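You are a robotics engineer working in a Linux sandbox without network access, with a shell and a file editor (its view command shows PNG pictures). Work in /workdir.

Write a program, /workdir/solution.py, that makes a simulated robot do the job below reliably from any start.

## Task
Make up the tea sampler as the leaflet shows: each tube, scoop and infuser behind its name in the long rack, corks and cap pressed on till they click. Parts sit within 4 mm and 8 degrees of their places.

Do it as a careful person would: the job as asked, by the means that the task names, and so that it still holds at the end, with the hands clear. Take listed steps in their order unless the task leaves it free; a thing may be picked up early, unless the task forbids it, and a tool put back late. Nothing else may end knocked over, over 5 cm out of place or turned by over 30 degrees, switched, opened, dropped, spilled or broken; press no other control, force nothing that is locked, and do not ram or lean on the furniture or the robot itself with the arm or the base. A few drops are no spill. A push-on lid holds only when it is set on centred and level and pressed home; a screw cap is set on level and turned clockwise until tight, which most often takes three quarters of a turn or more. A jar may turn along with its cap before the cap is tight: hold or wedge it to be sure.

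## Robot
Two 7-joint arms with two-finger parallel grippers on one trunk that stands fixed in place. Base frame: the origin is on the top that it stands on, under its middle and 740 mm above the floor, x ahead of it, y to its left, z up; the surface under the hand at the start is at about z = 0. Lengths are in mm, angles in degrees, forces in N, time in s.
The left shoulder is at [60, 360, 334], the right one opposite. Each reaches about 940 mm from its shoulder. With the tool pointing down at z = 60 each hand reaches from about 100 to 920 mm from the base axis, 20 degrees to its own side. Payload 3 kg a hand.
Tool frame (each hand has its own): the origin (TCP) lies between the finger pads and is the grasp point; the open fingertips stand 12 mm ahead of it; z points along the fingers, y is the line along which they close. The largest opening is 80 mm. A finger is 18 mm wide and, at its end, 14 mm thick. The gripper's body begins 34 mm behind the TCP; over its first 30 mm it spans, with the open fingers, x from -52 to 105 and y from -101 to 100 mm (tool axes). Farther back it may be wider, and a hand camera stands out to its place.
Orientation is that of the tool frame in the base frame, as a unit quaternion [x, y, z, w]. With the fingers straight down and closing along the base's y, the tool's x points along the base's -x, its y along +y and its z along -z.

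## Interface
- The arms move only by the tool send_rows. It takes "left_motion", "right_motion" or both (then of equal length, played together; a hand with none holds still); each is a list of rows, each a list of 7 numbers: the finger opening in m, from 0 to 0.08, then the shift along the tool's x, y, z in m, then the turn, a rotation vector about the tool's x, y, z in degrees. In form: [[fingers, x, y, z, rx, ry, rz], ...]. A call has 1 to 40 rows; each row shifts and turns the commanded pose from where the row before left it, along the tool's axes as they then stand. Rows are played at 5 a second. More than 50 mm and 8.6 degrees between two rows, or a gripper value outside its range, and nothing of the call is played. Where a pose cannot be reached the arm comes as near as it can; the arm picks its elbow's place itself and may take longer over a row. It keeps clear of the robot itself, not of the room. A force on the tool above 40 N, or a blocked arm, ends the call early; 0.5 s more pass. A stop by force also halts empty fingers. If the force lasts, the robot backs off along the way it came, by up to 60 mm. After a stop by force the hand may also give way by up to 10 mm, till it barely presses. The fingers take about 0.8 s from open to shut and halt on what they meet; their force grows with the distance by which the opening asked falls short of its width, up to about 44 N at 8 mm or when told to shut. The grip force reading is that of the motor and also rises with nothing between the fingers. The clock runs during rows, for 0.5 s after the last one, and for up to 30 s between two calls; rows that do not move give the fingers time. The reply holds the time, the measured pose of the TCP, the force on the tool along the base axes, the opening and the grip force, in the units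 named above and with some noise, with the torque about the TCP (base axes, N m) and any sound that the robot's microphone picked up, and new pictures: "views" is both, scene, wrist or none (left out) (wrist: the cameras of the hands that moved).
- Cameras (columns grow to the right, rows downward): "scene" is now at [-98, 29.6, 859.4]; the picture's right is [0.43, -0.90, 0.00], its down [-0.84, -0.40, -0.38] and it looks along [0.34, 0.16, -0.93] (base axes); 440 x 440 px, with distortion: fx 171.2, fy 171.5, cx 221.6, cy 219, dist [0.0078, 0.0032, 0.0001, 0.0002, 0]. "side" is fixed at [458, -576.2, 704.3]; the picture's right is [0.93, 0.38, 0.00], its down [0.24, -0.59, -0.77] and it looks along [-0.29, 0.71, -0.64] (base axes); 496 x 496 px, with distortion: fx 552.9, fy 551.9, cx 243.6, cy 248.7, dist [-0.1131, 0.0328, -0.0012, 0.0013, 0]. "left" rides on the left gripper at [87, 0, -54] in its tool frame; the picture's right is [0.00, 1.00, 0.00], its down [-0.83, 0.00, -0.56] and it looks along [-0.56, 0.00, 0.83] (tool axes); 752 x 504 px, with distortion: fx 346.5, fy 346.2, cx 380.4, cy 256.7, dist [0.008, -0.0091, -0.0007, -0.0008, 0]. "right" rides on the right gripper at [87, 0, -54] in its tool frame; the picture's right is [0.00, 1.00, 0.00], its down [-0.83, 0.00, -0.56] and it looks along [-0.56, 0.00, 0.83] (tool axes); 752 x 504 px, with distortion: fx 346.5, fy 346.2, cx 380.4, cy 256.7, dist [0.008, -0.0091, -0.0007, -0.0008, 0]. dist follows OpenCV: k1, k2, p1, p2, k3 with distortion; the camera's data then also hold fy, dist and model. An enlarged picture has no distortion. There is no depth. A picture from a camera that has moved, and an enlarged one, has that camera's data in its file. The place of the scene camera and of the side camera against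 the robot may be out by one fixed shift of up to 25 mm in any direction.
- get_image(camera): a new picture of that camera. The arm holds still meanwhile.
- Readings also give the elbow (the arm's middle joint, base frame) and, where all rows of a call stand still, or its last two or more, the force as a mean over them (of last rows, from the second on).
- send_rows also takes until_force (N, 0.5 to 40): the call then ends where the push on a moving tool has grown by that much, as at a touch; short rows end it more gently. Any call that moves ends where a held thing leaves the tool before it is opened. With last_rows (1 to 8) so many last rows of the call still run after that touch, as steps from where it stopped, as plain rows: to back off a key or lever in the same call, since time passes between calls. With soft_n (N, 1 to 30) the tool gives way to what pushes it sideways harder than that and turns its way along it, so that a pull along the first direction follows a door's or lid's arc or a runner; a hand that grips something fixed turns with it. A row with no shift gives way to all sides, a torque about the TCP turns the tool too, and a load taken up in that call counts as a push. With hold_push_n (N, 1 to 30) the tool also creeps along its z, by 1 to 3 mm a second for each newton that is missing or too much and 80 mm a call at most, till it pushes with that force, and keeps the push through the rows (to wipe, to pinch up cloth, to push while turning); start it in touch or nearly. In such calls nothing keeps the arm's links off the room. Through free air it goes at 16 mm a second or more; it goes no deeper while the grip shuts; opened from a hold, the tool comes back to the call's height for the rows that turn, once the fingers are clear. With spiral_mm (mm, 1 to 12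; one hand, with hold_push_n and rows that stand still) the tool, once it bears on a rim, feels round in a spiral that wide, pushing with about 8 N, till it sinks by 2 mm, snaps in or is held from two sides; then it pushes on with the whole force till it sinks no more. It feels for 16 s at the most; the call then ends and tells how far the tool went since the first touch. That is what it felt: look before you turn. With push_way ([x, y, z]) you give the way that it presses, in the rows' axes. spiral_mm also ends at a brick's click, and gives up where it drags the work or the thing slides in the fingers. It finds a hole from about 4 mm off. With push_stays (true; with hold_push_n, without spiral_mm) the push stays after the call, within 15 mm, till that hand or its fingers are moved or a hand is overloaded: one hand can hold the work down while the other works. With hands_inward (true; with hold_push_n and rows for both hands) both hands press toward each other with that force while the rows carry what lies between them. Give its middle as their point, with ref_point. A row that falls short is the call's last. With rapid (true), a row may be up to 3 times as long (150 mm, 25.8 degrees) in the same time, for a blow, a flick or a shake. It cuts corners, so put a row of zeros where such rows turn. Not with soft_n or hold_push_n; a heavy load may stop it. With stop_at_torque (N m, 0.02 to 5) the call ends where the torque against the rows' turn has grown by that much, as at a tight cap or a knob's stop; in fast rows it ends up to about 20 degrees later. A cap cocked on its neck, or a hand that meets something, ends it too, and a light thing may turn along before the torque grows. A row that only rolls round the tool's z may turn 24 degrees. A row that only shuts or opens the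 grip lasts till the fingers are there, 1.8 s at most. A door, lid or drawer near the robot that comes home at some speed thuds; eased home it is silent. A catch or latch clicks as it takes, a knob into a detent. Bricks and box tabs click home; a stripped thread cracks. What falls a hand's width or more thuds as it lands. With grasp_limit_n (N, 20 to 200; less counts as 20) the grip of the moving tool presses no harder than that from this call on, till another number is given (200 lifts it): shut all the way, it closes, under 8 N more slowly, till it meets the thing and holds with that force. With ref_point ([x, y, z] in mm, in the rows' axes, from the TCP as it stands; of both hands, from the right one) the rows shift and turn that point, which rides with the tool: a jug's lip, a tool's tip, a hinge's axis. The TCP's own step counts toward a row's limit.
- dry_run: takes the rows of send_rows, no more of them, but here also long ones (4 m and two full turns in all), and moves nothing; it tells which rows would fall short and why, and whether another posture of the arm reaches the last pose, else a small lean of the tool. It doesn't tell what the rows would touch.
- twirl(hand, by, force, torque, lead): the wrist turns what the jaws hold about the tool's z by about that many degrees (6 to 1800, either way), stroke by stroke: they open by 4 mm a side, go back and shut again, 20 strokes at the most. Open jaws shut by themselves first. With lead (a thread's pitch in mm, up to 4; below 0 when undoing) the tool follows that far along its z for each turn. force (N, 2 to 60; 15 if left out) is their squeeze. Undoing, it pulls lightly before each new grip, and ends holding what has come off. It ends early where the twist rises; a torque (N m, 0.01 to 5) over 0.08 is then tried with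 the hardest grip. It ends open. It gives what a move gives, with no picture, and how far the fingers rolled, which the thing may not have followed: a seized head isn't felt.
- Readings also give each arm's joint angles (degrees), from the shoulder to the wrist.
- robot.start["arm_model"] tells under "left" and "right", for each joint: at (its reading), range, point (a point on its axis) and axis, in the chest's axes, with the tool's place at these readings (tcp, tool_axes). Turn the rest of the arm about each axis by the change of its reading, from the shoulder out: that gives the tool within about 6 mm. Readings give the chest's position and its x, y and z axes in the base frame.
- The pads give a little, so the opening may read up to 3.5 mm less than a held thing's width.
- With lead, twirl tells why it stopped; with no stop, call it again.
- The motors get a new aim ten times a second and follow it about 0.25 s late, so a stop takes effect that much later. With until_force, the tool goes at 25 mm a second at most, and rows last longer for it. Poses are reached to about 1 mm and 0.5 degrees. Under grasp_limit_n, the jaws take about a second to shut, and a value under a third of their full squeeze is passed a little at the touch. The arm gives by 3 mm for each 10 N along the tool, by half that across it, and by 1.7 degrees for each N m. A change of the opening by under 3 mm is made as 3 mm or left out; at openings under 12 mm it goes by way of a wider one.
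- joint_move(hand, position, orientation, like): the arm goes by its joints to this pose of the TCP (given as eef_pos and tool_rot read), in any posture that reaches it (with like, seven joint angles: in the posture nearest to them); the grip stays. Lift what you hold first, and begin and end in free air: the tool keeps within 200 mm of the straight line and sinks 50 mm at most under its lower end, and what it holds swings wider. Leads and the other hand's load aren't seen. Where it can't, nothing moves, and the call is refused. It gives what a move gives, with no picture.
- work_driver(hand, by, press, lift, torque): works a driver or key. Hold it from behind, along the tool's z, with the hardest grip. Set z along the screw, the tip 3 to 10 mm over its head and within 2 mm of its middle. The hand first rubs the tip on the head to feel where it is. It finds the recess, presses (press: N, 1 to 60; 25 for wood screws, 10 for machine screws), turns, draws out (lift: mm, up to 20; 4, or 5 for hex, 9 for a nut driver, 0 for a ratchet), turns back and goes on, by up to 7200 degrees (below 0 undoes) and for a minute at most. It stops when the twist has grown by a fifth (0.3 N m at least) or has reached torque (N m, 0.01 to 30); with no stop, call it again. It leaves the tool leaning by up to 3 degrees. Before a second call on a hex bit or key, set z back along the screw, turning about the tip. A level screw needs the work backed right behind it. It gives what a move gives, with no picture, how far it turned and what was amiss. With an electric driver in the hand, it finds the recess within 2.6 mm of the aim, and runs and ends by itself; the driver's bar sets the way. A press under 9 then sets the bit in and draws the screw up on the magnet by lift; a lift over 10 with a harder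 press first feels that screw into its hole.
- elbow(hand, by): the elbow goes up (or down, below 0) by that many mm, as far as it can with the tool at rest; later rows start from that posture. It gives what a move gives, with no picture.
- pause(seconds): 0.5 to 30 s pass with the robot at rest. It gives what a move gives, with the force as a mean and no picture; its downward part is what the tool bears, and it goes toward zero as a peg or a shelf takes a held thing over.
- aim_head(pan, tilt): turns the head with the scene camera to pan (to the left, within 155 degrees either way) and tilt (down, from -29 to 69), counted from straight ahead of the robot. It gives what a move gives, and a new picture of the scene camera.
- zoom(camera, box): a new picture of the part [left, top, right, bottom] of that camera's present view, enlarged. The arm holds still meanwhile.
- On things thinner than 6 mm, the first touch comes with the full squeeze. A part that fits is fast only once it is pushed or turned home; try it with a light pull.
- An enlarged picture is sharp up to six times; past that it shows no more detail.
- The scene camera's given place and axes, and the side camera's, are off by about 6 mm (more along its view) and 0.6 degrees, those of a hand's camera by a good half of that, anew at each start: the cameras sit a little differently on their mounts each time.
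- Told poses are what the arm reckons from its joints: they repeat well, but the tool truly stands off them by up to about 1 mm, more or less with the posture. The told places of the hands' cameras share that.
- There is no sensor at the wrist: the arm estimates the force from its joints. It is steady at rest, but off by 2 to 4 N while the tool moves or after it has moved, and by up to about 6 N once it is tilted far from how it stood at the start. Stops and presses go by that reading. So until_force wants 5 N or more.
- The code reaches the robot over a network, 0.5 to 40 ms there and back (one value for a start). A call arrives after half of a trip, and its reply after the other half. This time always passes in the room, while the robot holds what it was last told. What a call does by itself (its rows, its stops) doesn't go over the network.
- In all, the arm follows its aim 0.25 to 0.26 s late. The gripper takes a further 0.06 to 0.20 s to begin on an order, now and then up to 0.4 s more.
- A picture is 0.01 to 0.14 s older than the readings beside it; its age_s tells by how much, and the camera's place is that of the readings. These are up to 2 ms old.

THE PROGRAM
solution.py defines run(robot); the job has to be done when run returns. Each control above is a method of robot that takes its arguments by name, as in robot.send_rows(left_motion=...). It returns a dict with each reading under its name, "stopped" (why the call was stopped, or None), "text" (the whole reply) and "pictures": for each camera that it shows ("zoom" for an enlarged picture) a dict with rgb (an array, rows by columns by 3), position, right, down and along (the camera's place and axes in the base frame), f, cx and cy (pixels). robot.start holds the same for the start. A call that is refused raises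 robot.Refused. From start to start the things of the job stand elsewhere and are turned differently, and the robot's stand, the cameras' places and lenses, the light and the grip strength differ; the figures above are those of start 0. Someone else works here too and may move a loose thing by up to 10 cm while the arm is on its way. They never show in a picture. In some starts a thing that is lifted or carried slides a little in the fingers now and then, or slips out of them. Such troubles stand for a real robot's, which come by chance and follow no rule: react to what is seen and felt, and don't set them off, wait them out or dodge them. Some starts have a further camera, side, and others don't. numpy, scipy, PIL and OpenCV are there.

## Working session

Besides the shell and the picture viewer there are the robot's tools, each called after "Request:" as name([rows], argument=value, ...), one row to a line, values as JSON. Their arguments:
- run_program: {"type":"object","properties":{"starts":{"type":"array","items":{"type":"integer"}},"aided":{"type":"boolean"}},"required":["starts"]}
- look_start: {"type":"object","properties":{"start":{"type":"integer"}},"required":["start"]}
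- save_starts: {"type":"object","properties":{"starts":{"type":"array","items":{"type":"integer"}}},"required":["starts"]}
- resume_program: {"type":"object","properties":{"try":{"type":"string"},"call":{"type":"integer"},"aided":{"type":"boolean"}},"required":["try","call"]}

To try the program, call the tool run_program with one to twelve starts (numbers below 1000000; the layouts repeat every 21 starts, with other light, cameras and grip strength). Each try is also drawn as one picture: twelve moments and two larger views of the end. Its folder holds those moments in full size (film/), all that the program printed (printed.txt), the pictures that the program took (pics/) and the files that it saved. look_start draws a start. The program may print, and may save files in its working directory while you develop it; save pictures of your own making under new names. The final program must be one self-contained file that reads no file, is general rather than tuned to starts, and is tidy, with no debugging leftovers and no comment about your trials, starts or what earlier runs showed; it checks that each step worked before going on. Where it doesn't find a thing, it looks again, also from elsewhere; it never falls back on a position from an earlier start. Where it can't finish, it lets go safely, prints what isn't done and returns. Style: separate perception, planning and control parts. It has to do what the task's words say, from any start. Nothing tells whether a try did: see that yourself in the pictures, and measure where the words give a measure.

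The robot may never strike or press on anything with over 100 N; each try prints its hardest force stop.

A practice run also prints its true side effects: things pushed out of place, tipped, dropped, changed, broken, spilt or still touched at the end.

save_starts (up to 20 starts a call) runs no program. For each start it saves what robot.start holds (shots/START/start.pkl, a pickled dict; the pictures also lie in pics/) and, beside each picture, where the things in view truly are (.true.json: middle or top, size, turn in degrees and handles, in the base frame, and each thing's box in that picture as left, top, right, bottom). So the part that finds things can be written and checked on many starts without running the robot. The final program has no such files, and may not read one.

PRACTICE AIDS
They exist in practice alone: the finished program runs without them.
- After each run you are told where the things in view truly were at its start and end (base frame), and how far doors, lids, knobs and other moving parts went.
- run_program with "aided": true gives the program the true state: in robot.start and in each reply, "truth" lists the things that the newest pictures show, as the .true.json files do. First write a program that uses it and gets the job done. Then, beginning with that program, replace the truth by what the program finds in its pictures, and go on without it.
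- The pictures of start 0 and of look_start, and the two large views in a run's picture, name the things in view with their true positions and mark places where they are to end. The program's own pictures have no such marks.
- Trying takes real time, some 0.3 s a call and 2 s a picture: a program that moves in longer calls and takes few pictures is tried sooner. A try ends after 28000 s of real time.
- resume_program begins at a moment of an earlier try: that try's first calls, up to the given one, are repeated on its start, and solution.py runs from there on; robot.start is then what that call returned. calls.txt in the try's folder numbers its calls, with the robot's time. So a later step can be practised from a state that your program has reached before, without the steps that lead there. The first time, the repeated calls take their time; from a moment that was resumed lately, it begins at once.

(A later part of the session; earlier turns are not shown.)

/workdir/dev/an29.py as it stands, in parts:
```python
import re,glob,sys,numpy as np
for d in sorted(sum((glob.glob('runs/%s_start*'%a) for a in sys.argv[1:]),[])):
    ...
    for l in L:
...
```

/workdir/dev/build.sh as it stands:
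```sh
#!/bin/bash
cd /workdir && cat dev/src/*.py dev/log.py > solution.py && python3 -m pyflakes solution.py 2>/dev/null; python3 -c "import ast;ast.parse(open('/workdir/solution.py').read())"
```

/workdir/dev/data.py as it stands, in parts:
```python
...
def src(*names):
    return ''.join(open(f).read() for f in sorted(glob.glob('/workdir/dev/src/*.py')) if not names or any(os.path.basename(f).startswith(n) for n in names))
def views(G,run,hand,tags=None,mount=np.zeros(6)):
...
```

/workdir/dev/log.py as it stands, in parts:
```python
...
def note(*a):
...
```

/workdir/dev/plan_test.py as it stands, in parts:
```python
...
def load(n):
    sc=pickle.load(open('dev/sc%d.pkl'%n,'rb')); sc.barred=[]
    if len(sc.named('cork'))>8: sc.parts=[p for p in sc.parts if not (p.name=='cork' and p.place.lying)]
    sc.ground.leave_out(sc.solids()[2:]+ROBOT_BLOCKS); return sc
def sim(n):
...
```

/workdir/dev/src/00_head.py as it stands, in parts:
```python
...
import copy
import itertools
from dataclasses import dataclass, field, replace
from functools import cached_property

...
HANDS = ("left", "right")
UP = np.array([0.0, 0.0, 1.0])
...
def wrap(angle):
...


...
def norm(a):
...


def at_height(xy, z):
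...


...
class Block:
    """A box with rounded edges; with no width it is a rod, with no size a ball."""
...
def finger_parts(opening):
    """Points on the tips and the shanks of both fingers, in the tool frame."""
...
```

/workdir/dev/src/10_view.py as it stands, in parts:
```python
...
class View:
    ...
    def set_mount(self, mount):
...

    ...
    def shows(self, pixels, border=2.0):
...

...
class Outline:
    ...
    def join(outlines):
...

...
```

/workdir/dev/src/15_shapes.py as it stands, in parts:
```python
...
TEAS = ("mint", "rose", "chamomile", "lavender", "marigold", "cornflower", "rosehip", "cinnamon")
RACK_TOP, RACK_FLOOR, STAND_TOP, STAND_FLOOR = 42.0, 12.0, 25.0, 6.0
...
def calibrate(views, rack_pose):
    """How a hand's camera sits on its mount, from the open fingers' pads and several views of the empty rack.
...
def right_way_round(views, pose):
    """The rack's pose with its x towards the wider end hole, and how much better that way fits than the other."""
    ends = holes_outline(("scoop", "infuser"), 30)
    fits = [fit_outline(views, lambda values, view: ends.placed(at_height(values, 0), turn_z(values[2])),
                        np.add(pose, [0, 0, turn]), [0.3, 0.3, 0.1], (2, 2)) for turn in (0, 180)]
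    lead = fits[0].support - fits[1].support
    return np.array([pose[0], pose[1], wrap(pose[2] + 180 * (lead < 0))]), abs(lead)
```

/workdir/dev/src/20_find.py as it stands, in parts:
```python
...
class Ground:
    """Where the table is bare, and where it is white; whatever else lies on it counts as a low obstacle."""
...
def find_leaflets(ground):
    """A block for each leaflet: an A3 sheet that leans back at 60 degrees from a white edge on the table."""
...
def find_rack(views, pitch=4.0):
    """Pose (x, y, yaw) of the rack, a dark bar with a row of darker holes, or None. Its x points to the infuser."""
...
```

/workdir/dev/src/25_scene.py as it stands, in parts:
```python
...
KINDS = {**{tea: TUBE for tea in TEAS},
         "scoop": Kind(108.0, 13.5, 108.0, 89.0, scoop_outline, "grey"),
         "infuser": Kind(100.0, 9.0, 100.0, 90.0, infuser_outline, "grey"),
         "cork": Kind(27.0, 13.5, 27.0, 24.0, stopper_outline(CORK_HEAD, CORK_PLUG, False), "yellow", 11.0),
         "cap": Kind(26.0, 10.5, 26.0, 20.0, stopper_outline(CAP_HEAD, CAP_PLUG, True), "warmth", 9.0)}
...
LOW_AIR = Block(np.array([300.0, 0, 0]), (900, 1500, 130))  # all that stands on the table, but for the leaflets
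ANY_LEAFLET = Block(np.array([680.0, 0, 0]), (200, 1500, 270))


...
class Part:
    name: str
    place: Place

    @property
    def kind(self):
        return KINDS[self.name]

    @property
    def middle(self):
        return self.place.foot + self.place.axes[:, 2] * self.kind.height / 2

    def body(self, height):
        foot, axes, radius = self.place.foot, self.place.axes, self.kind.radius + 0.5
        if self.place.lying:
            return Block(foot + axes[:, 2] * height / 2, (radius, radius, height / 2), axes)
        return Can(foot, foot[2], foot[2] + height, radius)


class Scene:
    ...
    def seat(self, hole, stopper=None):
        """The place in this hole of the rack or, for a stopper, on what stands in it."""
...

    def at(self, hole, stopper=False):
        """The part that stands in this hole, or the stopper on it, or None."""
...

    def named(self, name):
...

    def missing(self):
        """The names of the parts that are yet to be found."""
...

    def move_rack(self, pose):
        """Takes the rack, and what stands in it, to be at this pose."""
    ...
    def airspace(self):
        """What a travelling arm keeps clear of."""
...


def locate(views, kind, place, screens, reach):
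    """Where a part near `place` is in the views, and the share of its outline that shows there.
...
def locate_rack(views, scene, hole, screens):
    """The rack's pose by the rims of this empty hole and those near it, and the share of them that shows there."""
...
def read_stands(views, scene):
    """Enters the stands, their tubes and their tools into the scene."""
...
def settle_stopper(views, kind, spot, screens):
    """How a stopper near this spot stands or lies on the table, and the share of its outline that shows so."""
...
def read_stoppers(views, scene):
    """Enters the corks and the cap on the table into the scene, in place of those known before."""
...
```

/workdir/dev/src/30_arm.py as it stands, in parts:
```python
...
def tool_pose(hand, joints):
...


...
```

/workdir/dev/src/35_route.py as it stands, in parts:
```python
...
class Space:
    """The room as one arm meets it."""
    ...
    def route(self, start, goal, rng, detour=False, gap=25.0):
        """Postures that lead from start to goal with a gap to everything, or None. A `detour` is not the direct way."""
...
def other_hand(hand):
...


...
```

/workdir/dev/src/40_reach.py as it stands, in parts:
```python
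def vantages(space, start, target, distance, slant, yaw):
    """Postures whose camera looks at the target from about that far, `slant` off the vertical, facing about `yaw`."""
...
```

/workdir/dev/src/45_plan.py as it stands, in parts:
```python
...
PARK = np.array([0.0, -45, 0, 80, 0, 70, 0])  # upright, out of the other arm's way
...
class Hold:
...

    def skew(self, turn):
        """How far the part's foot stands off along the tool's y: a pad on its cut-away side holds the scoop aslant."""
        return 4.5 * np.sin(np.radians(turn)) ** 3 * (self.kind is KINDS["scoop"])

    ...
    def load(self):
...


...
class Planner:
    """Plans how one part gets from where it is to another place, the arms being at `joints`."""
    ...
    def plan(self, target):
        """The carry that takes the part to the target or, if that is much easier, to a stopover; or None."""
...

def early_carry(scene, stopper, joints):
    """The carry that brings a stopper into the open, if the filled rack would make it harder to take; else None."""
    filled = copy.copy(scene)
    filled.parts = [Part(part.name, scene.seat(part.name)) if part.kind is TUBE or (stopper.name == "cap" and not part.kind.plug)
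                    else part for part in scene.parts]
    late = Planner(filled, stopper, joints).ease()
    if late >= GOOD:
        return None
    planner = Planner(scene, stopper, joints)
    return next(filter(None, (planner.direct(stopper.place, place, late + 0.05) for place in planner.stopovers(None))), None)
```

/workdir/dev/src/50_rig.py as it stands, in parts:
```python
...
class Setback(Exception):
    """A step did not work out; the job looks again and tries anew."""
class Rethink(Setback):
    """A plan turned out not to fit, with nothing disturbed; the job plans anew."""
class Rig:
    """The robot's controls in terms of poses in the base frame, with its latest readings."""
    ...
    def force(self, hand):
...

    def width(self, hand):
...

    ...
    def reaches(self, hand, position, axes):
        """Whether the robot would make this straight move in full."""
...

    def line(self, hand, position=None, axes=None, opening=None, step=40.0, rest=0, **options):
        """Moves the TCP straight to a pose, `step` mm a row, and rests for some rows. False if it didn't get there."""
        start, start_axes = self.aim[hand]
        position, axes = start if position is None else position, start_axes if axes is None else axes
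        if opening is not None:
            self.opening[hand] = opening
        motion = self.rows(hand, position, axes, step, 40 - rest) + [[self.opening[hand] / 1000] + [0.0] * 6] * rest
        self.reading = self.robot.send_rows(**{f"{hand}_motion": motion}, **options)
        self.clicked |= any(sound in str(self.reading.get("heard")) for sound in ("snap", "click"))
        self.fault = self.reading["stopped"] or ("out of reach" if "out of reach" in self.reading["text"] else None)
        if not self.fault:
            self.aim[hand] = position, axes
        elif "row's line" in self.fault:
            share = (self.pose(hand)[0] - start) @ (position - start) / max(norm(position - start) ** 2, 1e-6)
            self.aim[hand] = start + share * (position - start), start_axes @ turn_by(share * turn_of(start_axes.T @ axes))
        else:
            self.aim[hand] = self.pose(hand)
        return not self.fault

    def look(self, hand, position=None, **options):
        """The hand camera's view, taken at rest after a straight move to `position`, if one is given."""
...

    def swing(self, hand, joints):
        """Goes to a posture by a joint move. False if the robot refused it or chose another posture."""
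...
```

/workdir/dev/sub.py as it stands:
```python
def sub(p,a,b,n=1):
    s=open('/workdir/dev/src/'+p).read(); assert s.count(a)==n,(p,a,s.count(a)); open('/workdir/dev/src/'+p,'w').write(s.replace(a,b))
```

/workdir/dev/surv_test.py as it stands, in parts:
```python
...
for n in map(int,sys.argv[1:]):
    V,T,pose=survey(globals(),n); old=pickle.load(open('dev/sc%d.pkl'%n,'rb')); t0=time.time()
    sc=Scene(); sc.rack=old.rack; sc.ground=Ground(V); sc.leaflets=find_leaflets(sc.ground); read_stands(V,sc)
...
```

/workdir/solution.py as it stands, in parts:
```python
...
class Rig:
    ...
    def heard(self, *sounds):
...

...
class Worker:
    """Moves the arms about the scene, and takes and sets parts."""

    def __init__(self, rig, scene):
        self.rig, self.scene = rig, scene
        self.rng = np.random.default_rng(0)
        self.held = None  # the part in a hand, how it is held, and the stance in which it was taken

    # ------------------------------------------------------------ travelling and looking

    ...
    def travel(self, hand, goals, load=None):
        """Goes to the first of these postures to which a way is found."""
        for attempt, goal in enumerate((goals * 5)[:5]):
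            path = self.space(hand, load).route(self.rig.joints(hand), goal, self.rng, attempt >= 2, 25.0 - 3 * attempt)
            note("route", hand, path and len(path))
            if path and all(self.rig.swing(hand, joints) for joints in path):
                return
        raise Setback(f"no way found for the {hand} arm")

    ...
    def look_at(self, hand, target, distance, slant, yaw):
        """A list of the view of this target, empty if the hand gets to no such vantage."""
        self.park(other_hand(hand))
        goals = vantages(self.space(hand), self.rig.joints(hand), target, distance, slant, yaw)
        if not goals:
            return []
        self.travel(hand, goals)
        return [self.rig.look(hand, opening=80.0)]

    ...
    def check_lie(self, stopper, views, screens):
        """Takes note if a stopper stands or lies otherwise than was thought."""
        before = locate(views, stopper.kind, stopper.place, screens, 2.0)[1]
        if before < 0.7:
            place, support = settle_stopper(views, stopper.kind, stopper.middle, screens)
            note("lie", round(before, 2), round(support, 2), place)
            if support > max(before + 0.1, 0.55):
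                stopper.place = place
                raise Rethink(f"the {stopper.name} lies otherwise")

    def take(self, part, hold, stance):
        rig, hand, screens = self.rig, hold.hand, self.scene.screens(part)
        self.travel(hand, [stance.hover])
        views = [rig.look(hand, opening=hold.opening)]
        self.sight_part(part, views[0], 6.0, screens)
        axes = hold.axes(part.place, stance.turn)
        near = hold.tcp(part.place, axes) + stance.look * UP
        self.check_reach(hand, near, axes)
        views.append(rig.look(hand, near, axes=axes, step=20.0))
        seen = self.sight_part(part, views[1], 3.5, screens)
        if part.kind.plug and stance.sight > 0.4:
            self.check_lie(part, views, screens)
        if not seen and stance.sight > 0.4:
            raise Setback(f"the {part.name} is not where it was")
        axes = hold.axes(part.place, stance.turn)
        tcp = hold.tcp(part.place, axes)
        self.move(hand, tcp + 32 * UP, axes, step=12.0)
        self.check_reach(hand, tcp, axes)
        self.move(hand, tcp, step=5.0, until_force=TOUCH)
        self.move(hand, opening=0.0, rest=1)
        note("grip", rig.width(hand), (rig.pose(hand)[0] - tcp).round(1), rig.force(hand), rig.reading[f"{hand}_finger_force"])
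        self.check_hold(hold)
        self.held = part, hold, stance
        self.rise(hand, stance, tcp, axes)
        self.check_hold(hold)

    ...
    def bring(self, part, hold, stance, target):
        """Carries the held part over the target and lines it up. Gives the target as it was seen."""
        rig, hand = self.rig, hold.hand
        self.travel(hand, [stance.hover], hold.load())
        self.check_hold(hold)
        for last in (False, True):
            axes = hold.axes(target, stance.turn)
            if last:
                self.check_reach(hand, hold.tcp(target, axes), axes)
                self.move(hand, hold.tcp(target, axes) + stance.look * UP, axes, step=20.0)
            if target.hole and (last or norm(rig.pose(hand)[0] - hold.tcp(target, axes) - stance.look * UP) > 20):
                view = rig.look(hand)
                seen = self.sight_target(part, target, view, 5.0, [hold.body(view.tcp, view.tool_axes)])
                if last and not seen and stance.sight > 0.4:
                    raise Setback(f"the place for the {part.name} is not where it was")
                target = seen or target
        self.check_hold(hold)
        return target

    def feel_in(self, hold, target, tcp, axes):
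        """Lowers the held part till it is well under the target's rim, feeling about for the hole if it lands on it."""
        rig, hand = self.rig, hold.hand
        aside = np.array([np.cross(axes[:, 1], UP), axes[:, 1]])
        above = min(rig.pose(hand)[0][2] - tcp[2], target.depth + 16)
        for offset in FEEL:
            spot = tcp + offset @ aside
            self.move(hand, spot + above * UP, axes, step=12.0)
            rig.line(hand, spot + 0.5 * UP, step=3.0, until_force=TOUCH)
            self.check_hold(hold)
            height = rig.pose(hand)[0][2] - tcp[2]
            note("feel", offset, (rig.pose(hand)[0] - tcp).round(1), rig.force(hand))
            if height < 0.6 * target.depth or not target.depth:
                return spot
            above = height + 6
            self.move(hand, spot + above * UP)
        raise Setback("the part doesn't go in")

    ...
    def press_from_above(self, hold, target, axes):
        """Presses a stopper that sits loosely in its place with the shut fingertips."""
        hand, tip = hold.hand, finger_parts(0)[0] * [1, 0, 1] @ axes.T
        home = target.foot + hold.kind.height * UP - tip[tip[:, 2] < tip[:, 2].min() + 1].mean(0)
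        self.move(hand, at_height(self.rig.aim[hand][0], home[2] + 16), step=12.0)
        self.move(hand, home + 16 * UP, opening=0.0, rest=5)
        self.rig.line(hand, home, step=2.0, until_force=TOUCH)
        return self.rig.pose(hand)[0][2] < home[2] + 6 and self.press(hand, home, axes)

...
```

```bash
cd /workdir; python3 - <<'E'
import pickle,glob
for d in sorted(glob.glob('runs/017_*')):
    log=pickle.load(open(d+'/log.pkl','rb'))
    print(d[-2:],{(tuple(t['centre']),t['yaw']) for l in log for t in l[2].get('truth') or [] if 'rack' in t['name']})
print([t for t in log[0][2]['truth'] if 'rack' in t['name']])
E
```

```text
42 {((203.0, 181.0, 21.0), -93.0)}
44 {((308.0, 224.0, 21.0), -87.0)}
45 {((260.0, 320.0, 21.0), -90.0)}
46 {((277.0, 242.0, 21.0), -86.0)}
49 {((228.0, -20.0, 21.0), -83.0)}
51 {((269.0, 232.0, 21.0), -88.0)}
52 {((288.0, -20.0, 21.0), -80.0)}
53 {((246.0, 319.0, 21.0), -93.0)}
54 {((267.0, 104.0, 21.0), -89.0)}
55 {((276.0, 120.0, 21.0), -81.0)}
57 {((288.0, 229.0, 21.0), -94.0)}
61 {((261.0, -32.0, 21.0), 82.0)}
[{'name': 'sampler rack', 'centre': [261.0, -32.0, 21.0], 'size': [376.0, 90.0, 42.0], 'yaw': 82.0, 'tilt': 0, 'foot_top_z': [0.0, 42.0]}]
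```

```bash
cd /workdir; grep -h calibrated runs/017_*/notes.txt | awk '{print $NF}' | sort | tr '\n' ' '; cat > dev/src/60_skills.py <<'E'
TOUCH = 7.0  # N: a guarded move ends at this push
SEEN, GLIMPSED = 0.45, 0.35  # shares of an outline that tell where a thing is, and that it is there
# Where a hole is felt for, one after the other: along and across the jaws.
FEEL = sorted((np.array([1.7 * (i + j % 2 / 2), 1.6 * j]) for i in range(-4, 5) for j in range(-3, 4)),
              key=lambda offset: norm(offset * [1, 1.2]))[:35]


class Worker:
    """Moves the arms about the scene, and takes and sets parts."""

    def __init__(self, rig, scene):
        self.rig, self.scene = rig, scene
        self.rng = np.random.default_rng(0)
        self.held = None  # the part in a hand, how it is held, and the stance in which it was taken
        self.way_back = None  # for a hand that is down among the things: the hand, a clear height, and its hover

    # ------------------------------------------------------------ travelling and looking

    def space(self, hand, load=None):
        return Space(hand, self.rig.joints(other_hand(hand)), self.scene.airspace(), load)

    def travel(self, hand, goals, load=None):
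        """Goes to the first of these postures to which a way is found."""
        for attempt, goal in enumerate((goals * 5)[:5]):
            path = self.space(hand, load).route(self.rig.joints(hand), goal, self.rng, attempt >= 2, 25.0 - 3 * attempt)
            note("route", hand, path and len(path))
            if path and all(self.rig.swing(hand, joints) for joints in path):
                return
        raise Setback(f"no way found for the {hand} arm")

    def park(self, hand):
        if np.abs(self.rig.joints(hand) - PARK).max() > 15:
            self.travel(hand, [PARK])

    def look_at(self, hand, target, distance, slant, yaw):
        """A list of the view of this target, empty if the hand gets to no such vantage."""
        self.park(other_hand(hand))
        goals = vantages(self.space(hand), self.rig.joints(hand), target, distance, slant, yaw)
        if not goals:
            return []
        self.travel(hand, goals)
        return [self.rig.look(hand, opening=80.0)]

    def sight_part(self, part, view, reach, screens):
        """How much of the part's outline shows near its place in this view. Corrects the place if that is enough."""
        place, support = locate([view], part.kind, part.place, screens, reach)
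        note("see", part.name, (place.foot - part.place.foot).round(1), round(support, 2))
        if support > SEEN:
            part.place = replace(place, foot=at_height(place.foot, part.place.foot[2]))
        return support

    def sight_target(self, part, target, view, screens):
        """The target as this view shows it, and how much of its outline shows."""
        scene, host = self.scene, self.scene.at(target.hole)
        if part.kind.plug:
            support = self.sight_part(host, view, 5.0, screens + scene.screens(host))
            return replace(target, foot=at_height(host.place.foot, target.foot[2])), support
        pose, support = locate_rack([view], scene, target.hole, screens + scene.screens(part))
        before = scene.seat(target.hole).foot
        if support > SEEN:
            scene.move_rack(pose)
        note("rack", (scene.seat(target.hole).foot - before).round(1), round(support, 2))
        return scene.seat(target.hole), support

    def shows_from_elsewhere(self, part):
        hand = HANDS[int(part.middle[1] < 0)]
        return any(self.sight_part(part, view, 3.5, self.scene.screens(part)) > SEEN
                   for yaw in (0, 70, -70) for view in self.look_at(hand, part.middle, 280, 22, yaw))

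    # ------------------------------------------------------------ going down and up

    def move(self, hand, position=None, axes=None, **options):
        if not self.rig.line(hand, position, axes, **options):
            raise Setback(self.rig.fault)

    def check_reach(self, hand, tcp, axes):
        if not self.rig.reaches(hand, tcp, axes):
            self.scene.barred.append((hand, tcp, axes))
            raise Rethink("out of reach")

    def draw_near(self, hand, stance, tcp, axes):
        """From the stance's hover to where the hand takes its last look over this pose."""
        self.check_reach(hand, tcp + stance.look * UP, axes)
        self.way_back = hand, tcp[2] + stance.look, stance.hover
        self.move(hand, tcp + stance.look * UP, axes, step=20.0)

    def lift(self):
        """Straight up to where the hand took its last look."""
        hand, height, _ = self.way_back
        tcp = self.rig.aim[hand][0]
        self.move(hand, at_height(tcp, max(tcp[2], height)), step=15.0)

    def return_to_hover(self):
        (hand, _, hover), self.way_back = self.way_back, None
        self.move(hand, *tool_pose(hand, hover), step=25.0)

    # ------------------------------------------------------------ taking

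    def holding(self):
        return bool(self.held) and self.rig.width(self.held[1].hand) > 8

    def check_hold(self):
        if not self.holding():
            raise Setback("the part has slipped out")

    def check_lie(self, stopper, views, screens):
        """Takes note if a stopper stands or lies otherwise than was thought."""
        before = locate(views, stopper.kind, stopper.place, screens, 2.0)[1]
        if before < 0.7:
            place, support = settle_stopper(views, stopper.kind, stopper.middle, screens)
            note("lie", round(before, 2), round(support, 2), place)
            if support > max(before + 0.1, 0.6):
                stopper.place = place
                raise Rethink(f"the {stopper.name} lies otherwise")

    def approach(self, part, hold, stance):
        """Brings the open hand close over the part, and corrects the part's place by what the camera sees."""
        rig, hand, screens = self.rig, hold.hand, self.scene.screens(part)
        self.travel(hand, [stance.hover])
        views = [rig.look(hand, opening=hold.opening)]
        first = self.sight_part(part, views[0], 6.0, screens)
        self.draw_near(hand, stance, *hold.pose(part.place, stance.turn))
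        views.append(rig.look(hand))
        last = self.sight_part(part, views[1], 3.5, screens)
        if stance.sight > 0.4:
            if part.kind.plug:
                self.check_lie(part, views, screens)
            if last < SEEN if part.kind.plug else max(first, last) < GLIMPSED:
                self.scene.barred.append((hand, *hold.pose(part.place, stance.turn)))
                raise Setback(f"the {part.name} is not where it was")

    def take(self, part, hold, stance):
        rig, hand = self.rig, hold.hand
        self.approach(part, hold, stance)
        tcp, axes = hold.pose(part.place, stance.turn)
        self.move(hand, tcp + 32 * UP, axes, step=12.0)
        self.check_reach(hand, tcp, axes)
        self.move(hand, tcp, step=5.0, until_force=TOUCH)
        self.move(hand, opening=0.0, rest=1)
        note("grip", rig.width(hand), (rig.pose(hand)[0] - tcp).round(1), rig.force(hand), rig.reading[f"{hand}_finger_force"])
        if not hold.fits(rig.width(hand)):
            self.move(hand, opening=hold.opening, rest=3)
            raise Setback(f"the fingers missed the {part.name}")
        self.held = part, hold, stance
        self.lift()
        self.return_to_hover()
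        self.check_hold()

    # ------------------------------------------------------------ setting

    def bring(self, part, hold, stance, target):
        """Carries the held part over the target and lines it up. Gives the target as it was seen."""
        rig, hand, supports = self.rig, hold.hand, []
        self.travel(hand, [stance.hover], hold.load())
        self.check_hold()
        for last in (False, True):
            tcp, axes = hold.pose(target, stance.turn)
            if last:
                self.draw_near(hand, stance, tcp, axes)
                self.check_reach(hand, tcp, axes)
            if target.hole and (last or norm(rig.pose(hand)[0] - tcp - stance.look * UP) > 20):
                view = rig.look(hand)
                target, support = self.sight_target(part, target, view, [hold.body(view.tcp, view.tool_axes)])
                supports.append(support)
        self.check_hold()
        if supports and max(supports) < GLIMPSED and stance.sight > 0.4:
            self.scene.barred.append((hand, tcp, axes))
            raise Setback(f"the place for the {part.name} is not where it was")
        return target

    def feel_in(self, hand, depth, tcp, axes):
        """Lowers the held part till it is well under a rim `depth` over its goal, feeling about for the hole."""
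        rig = self.rig
        aside = np.array([np.cross(axes[:, 1], UP), axes[:, 1]])
        above = min(rig.pose(hand)[0][2] - tcp[2], depth + 16)
        for offset in FEEL:
            spot = tcp + offset @ aside
            self.move(hand, spot + above * UP, axes, step=12.0)
            rig.line(hand, spot + 0.5 * UP, step=3.0, until_force=TOUCH)
            self.check_hold()
            height = rig.pose(hand)[0][2] - tcp[2]
            note("feel", tuple(offset.round(1).tolist()), (rig.pose(hand)[0] - tcp).round(1), rig.force(hand))
            if height < 0.6 * depth or not depth:
                return spot
            above = max(height, depth) + 6
            self.move(hand, spot + above * UP)
        raise Setback("the part doesn't go in")

    def press(self, hand, home, limit):
        """Pushes straight down on the spot `home`, ever harder up to `limit` N, till a click is heard."""
        rig, aim = self.rig, home - 3 * UP
        while not rig.clicked and aim[2] > home[2] - 30:
            aim = aim - 1.5 * UP
            free = rig.line(hand, aim, step=2.0, rest=1)
            off = rig.pose(hand)[0] - home
            note("press", round(home[2] - aim[2]), off.round(1), rig.force(hand), rig.reading.get("heard"))
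            if not free or rig.force(hand)[2] > limit or off[2] < -4:
                break
            aim = aim - 0.7 * at_height(off, 0)  # the arm gives sideways too
        self.move(hand, at_height(home, rig.pose(hand)[0][2]))

    def press_from_above(self, hand, stopper):
        """Presses a stopper that sits loosely in its place with the shut fingertips."""
        tcp, axes = self.rig.aim[hand]
        tip = finger_parts(0)[0] * [1, 0, 1] @ axes.T
        home = stopper.place.foot + stopper.kind.height * UP - tip[tip[:, 2] < tip[:, 2].min() + 1].mean(0)
        self.move(hand, at_height(tcp, home[2] + 16), step=12.0)
        self.move(hand, home + 16 * UP, opening=0.0, rest=5)
        self.rig.line(hand, home, step=2.0, until_force=TOUCH)
        self.press(hand, at_height(home, self.rig.pose(hand)[0][2]), 34.0)

    def set_down(self, part, hold, stance, target):
        rig, hand = self.rig, hold.hand
        target = self.bring(part, hold, stance, target)
        tcp, axes = hold.pose(target, stance.turn)
        rig.clicked, to_press = False, bool(part.kind.plug and target.hole)
        tcp = self.feel_in(hand, target.depth, tcp - hold.skew(stance.turn) * axes[:, 1], axes)
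        if to_press:
            self.press(hand, tcp, 25.0)
        self.move(hand, opening=hold.opening, rest=2)
        part.place, self.held = target, None
        for _ in range(2):
            if to_press and not rig.clicked:
                self.press_from_above(hand, part)
        part.loose = to_press and not rig.clicked
        self.lift()
        there = (to_press and rig.clicked) or self.sight_part(part, rig.look(hand), 3.5, self.scene.screens(part)) > SEEN
        self.return_to_hover()
        if not there and not self.shows_from_elsewhere(part):
            self.scene.parts.remove(part)
            raise Setback(f"the {part.name} is not where it was put")

    def carry(self, part, carry):
        self.park(other_hand(carry.hold.hand))
        self.take(part, carry.hold, carry.pick)
        self.set_down(part, carry.hold, carry.put, carry.target)

    # ------------------------------------------------------------ after a setback

    def clear_hands(self):
        """The hand goes back up, and what it still holds goes back to where it came from."""
        if self.way_back:
            self.lift()
            self.return_to_hover()
        if self.holding():
            part, hold, stance = self.held
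            self.set_down(part, hold, stance, part.place)
        self.held = None

    def let_go(self):
        """Lowers what a hand still holds till it rests on something, opens the fingers and lifts the hand."""
        if self.holding():
            rig, hand = self.rig, self.held[1].hand
            tcp = rig.pose(hand)[0]
            rig.line(hand, at_height(tcp, 15.0), step=6.0, until_force=TOUCH)
            rig.line(hand, opening=self.held[1].opening, rest=3)
            rig.line(hand, tcp, step=15.0)
        self.held = None


E
cat > dev/src/70_job.py <<'E'
# ======================================================================== the job

STEPS = ([(tea, tea) for tea in TEAS] + [("cork", tea) for tea in TEAS]
         + [("scoop", "scoop"), ("infuser", "infuser"), ("cap", "infuser")])  # which part goes to which hole
SURVEY = {"left": (600, 350, 100), "right": (-400, -180, 40)}  # where across the table each hand looks
SURVEY_ANGLES = ((6, 0), (28, 75), (28, -75), (25, 0))  # slant and yaw of the camera, survey after survey
RACK_ANGLES = (((30, 90), (10, 0), (30, -90)), ((25, 45), (25, -45), (20, 135)), ((35, 0), (15, -90), (15, 90)))


class Job:
    def __init__(self, robot):
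        self.rig, self.scene = Rig(robot), Scene()
        self.worker = Worker(self.rig, self.scene)

    def joints(self):
        return {hand: self.rig.joints(hand) for hand in HANDS}

    # ------------------------------------------------------------ finding things

    def survey(self, slant, yaw):
        """Each hand's views of the table."""
        return {hand: [view for y in places for view in self.worker.look_at(hand, np.array([300.0, y, 0]), 500, slant, yaw)]
                for hand, places in SURVEY.items()}

    def calibrate_hand(self, hand, wide, pose):
        """Finds how this hand's camera sits. Gives the rack's pose and the close views of it."""
        close = []
        for angles in RACK_ANGLES:
            close += [view for angle in angles for view in self.worker.look_at(hand, at_height(pose, RACK_TOP), 280, *angle)]
            fit = calibrate(close + wide[1:], pose)
            note("calibrated", fit.values[:9].round(2).tolist(), round(fit.support, 2))
            if fit.support > 0.6:
                self.rig.mount[hand] = fit.values[:6]
                for view in wide:
                    view.set_mount(self.rig.mount[hand])
                return fit.values[6:9], close
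        raise Setback(f"the {hand} camera gives no clear view of the rack")

    def find_everything(self):
        """Looks over the table, and again from elsewhere, till the rack and all parts are found."""
        scene, wide = self.scene, {hand: [] for hand in HANDS}
        for angles in SURVEY_ANGLES:
            wide = {hand: wide[hand] + more for hand, more in self.survey(*angles).items()}
            views = wide["left"] + wide["right"]
            if scene.rack is None:
                pose, close = find_rack(views), []
                if pose is None:
                    continue
                for hand in reversed(HANDS):
                    pose, own = self.calibrate_hand(hand, wide[hand], pose)
                    close += own
                scene.rack = right_way_round(close, pose)
            scene.ground = Ground(views)
            scene.leaflets = find_leaflets(scene.ground)
            read_stands(views, scene)
            read_stoppers(views, scene)
            note("parts", len(scene.parts))
            if not scene.missing():
                return
        raise Setback("not found: " + ", ".join(["the rack"] if scene.rack is None else scene.missing()))

    def find_stoppers_again(self):
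        """Looks over the table anew, as stoppers may have dropped or been moved."""
        views = []
        for angles in SURVEY_ANGLES:
            views += sum(self.survey(*angles).values(), [])
            read_stoppers(views, self.scene)
            note("again", len(self.scene.parts), [(p.middle.round().tolist(), p.place.lying) for p in self.scene.parts if p.kind.plug and not p.place.hole])
            if not {"cork", "cap"} & set(self.scene.missing()):
                return

    # ------------------------------------------------------------ the steps

    def make_room(self):
        """Brings those stoppers into the open that the filled rack would hem in."""
        for stopper in [part for part in self.scene.parts if part.kind.plug]:
            carry = early_carry(self.scene, stopper, self.joints())
            if carry:
                note("EARLY", stopper.name, stopper.place.foot.round(), carry.hold.key, carry.pick.turn, round(carry.mark, 2), round(carry.pick.sight, 2))
                self.worker.carry(stopper, carry)

    def filled(self, name, hole):
        part = self.scene.at(hole, stopper=bool(KINDS[name].plug))
        return part if part and part.name == name else None

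    def deliver(self, name, hole):
        """Brings a part of this name to the hole, by way of a stopover where that is needed."""
        for _ in range(3):
            if self.filled(name, hole):
                return
            target = self.scene.seat(hole, name if KINDS[name].plug else None)
            plans = ((part, Planner(self.scene, part, self.joints()).plan(target)) for part in candidates(self.scene, name, hole))
            part, carry = next((plan for plan in plans if plan[1]), (None, None))
            if not carry:
                raise Setback(f"no {name} found that can be brought to its place")
            note("CARRY", part.name, part.place.foot.round(), "to", carry.target.hole, carry.hold.key, carry.pick.turn, carry.put.turn, round(carry.mark, 2), round(carry.pick.sight, 2), round(carry.put.sight, 2))
            self.worker.carry(part, carry)
        if not self.filled(name, hole):
            raise Rethink(f"the {name} got no further than a stopover")

    def persist(self, action, *arguments):
        """Carries out an action. After a setback it clears the hands, looks again and tries anew, a few times."""
        patience = 5.0
        while True:
            try:
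                return action(*arguments)
            except Setback as setback:
                note("SETBACK", arguments, setback); print("SETBACK", arguments, round(self.rig.reading["time_s"]), str(setback)[:50])
                harmless = isinstance(setback, Rethink)
                patience -= 0.4 if harmless else 1.0
                self.worker.clear_hands()
                if patience <= 0:
                    raise
                if not harmless and self.scene.ground:
                    self.find_stoppers_again()

    def run(self):
        try:
            for hand in HANDS:
                x, y, _ = self.rig.pose(hand)[0]
                self.rig.line(hand, np.array([min(x, 500), y, 380]))
            self.persist(self.find_everything)
            self.persist(self.make_room)
            for step in STEPS:
                self.persist(self.deliver, *step)
        except Setback as setback:
            print("Stopped:", setback)
            self.worker.let_go()
        self.report()

    def report(self):
        left = [f"{name} to the {hole} hole" for name, hole in STEPS if not self.filled(name, hole)]
        left += [f"no click from the {part.name} on the {part.place.hole}" for part in self.scene.parts if part.loose]
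        print("Not done: " + "; ".join(left) if left else "The tea sampler is made up.")


def run(robot):
    Job(robot).run()
E
cat > /tmp/e4.py <<'E'
import sys; sys.path.insert(0,'/workdir/dev')
from sub import sub
sub('25_scene.py','''    name: str
    place: Place

''','''    name: str
    place: Place
    loose: bool = False  # a stopper that is in its place but has not clicked

''')
sub('15_shapes.py','''    """The rack's pose with its x towards the wider end hole, and how much better that way fits than the other."""''','''    """The rack's pose with its x towards the wider end hole."""''')
sub('15_shapes.py','''    lead = fits[0].support - fits[1].support
    return np.array([pose[0], pose[1], wrap(pose[2] + 180 * (lead < 0))]), abs(lead)
''','''    note("way round", [round(fit.support, 2) for fit in fits])
    return np.array([pose[0], pose[1], wrap(pose[2] + 180 * (fits[1].support > fits[0].support))])
''')
sub('45_plan.py','''    def skew(self, turn):''','''    def pose(self, place, turn):
        axes = self.axes(place, turn)
        return self.tcp(place, axes), axes

    def fits(self, width):
        """Whether shut fingers this far apart have the part as they should."""
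        slack = 8.0 if self.askew else 2.0
        return -slack - 3 < width - 2 * self.kind.radius < slack

    def skew(self, turn):''')
sub('45_plan.py','''def early_carry(''','''def candidates(scene, name, hole):
    """The parts of this name that may go to the hole; of corks first the one that leaves all with short ways."""
    parts = [part for part in scene.named(name) if not (part.kind.plug and part.place.hole)]
    if len(parts) < 2:
        return parts
    holes = [tea for tea in TEAS if not scene.at(tea, stopper=True)]
    cost = np.array([[norm(part.middle - scene.seat(other).foot) ** 2 for other in holes] for part in parts])
    allotted = {parts[i]: holes[j] for i, j in zip(*linear_sum_assignment(cost))}
    return sorted(parts, key=lambda part: (allotted.get(part) != hole, norm(part.middle - scene.seat(hole).foot)))


def early_carry(''')
sub('25_scene.py','''ANY_LEAFLET = Block(np.array([680.0, 0, 0]), (200, 1500, 270))
''','''ANY_LEAFLET = Block(np.array([680.0, 0, 0]), (200, 1500, 270))
''')
E
python3 /tmp/e4.py; dev/build.sh; python3 - <<'E'
import pickle,sys; sys.path.insert(0,'/workdir/dev')
from data import *
exec(src()); np.set_printoptions(precision=0,suppress=True)
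print(np.array(FEEL).round(1).tolist()[:12], np.abs(FEEL).max(0))
for n in range(21,42):
    sc=pickle.load(open('/workdir/dev/sd%d.pkl'%n,'rb')); print(n%21,[ (b.centre[:2]) for b in sc.leaflets], min(p.middle[1] for p in sc.parts).round(),end=' | ')
E
```

```text
0.96 0.96 0.97 0.98 0.98 0.99 0.99 0.99 0.99 0.99 0.99 0.99 0.99 0.99 0.99 0.99 1.0 1.0 1.0 1.0 1.0 1.0 1.0 1.0 [[0.0, 0.0], [-1.7, 0.0], [1.7, 0.0], [-0.8, -1.6], [-0.8, 1.6], [0.8, -1.6], [0.8, 1.6], [-2.6, -1.6], [-2.6, 1.6], [2.6, -1.6], [2.6, 1.6], [-3.4, 0.0]] [6. 5.]
0 [array([550., 195.]), array([ 571., -715.])] -216.0 | 1 [array([566., -44.]), array([ 616., -800.])] -396.0 | 2 [array([626., 185.]), array([ 616., -660.])] -193.0 | 3 [array([595., 247.]), array([ 616., -570.])] -72.0 | 4 [array([620., 242.]), array([ 616., -665.])] -118.0 | 5 [array([620.,  83.]), array([ 621., -800.])] -284.0 | 6 [array([631., 105.]), array([ 616., -804.])] -353.0 | 7 [array([ 615., -137.]), array([ 616., -800.])] -413.0 | 8 [array([601.,  -6.]), array([ 616., -800.])] -371.0 | 9 [array([615., 198.]), array([ 616., -660.])] -155.0 | 10 [array([538.,  68.]), array([ 616., -800.])] -433.0 | 11 [array([596., 345.]), array([ 621., -570.])] -95.0 | 12 [array([610.,  38.]), array([ 621., -765.])] -275.0 | 13 [array([611., 160.]), array([ 621., -760.])] -265.0 | 14 [array([616.,  71.]), array([ 616., -800.])] -396.0 | 15 [array([596., 235.]), array([ 616., -660.])] -170.0 | 16 [array([610., 323.]), array([ 616., -665.])] -154.0 | 17 [array([606.,  50.]), array([ 616., -800.])] -357.0 | 18 [array([616., 266.]), array([ 616., -665.])] -153.0 | 19 [array([ 621., -121.]), array([ 621., -800.])] -445.0 | 20 [array([621.,  15.]), array([ 616., -800.])] -373.0 | 
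```

```bash
cd /workdir; cat > /tmp/e5.py <<'E'
import sys; sys.path.insert(0,'/workdir/dev')
from sub import sub
s=open('/workdir/dev/src/70_job.py').read()
a=s.index('    def persist('); b=s.index('    def report(')
s=s[:a]+'''    def persist(self, action, *arguments):
        """Carries out an action. After a setback it clears the hands, looks again and tries anew, a few times."""
        patience, in_doubt = 6.0, False
        while True:
            try:
                self.worker.clear_hands()
                if in_doubt and self.scene.ground:
                    self.find_stoppers_again()
                in_doubt = False
                return action(*arguments)
            except Setback as setback:
                note("SETBACK", arguments, setback); print("SETBACK", *arguments, round(self.rig.reading["time_s"]), str(setback)[:50])
                in_doubt |= not isinstance(setback, Rethink)
                patience -= 0.4 if isinstance(setback, Rethink) else 1.0
                if patience <= 0:
                    raise

    def run(self):
        for hand in HANDS:
            x, y, _ = self.rig.pose(hand)[0]
            self.rig.line(hand, np.array([min(x, 500), y, 380]))
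        try:
            self.persist(self.find_everything)
            self.persist(self.make_room)
            for step in STEPS:
                self.persist(self.deliver, *step)
        except Setback as setback:
            print("Stopped:", setback)
        self.worker.withdraw()
        self.report()

'''+s[b:]
open('/workdir/dev/src/70_job.py','w').write(s)
sub('70_job.py','''        raise Setback("not found: " + ", ".join(["the rack"] if scene.rack is None else scene.missing()))
''','''        if set(scene.missing()) - {"cork", "cap"}:  # a stopper may still come to light when the stands are empty
            raise Setback("not found: " + ", ".join(["the rack"] if scene.rack is None else scene.missing()))
''')
sub('60_skills.py','''        self.held = None

    def let_go(self):''','''        self.held = None

    def let_go(self):''')
s=open('/workdir/dev/src/60_skills.py').read().rstrip('\n')+'''

    def withdraw(self):
        """Empties the hands, come what may, and takes the arms out of the way."""
        with suppress(Setback):
            self.clear_hands()
        self.let_go()
        with suppress(Setback):
            self.clear_hands()
            for hand in HANDS:
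                self.park(hand)


'''
open('/workdir/dev/src/60_skills.py','w').write(s)
sub('00_head.py','import itertools\n','import itertools\nfrom contextlib import suppress\n')
E
python3 /tmp/e5.py; dev/build.sh; sed -i 's#dev/sc%d.pkl#dev/sd%d.pkl#; s#sc.ground.leave_out(sc.solids()\[2:\]+ROBOT_BLOCKS); ##' dev/plan_test.py
export OMP_NUM_THREADS=1; (python3 dev/plan_test.py $(seq 21 30) > /tmp/p1.txt 2>&1 &) ; (python3 dev/plan_test.py $(seq 31 41) > /tmp/p2.txt 2>&1 &); sleep 420; cat /tmp/p1.txt /tmp/p2.txt
```

```text
0 212 kR30(4, 3)! kR-30! kL> scL-45(0.20)
1 53 
2 80 kL-55>
10 55 
11 166 kR30(4, 3)! laL50(0.49) kR-20(0.46)
12 161 kL-55(4, 3)(0.36)> scL> scR25(0.46)
```

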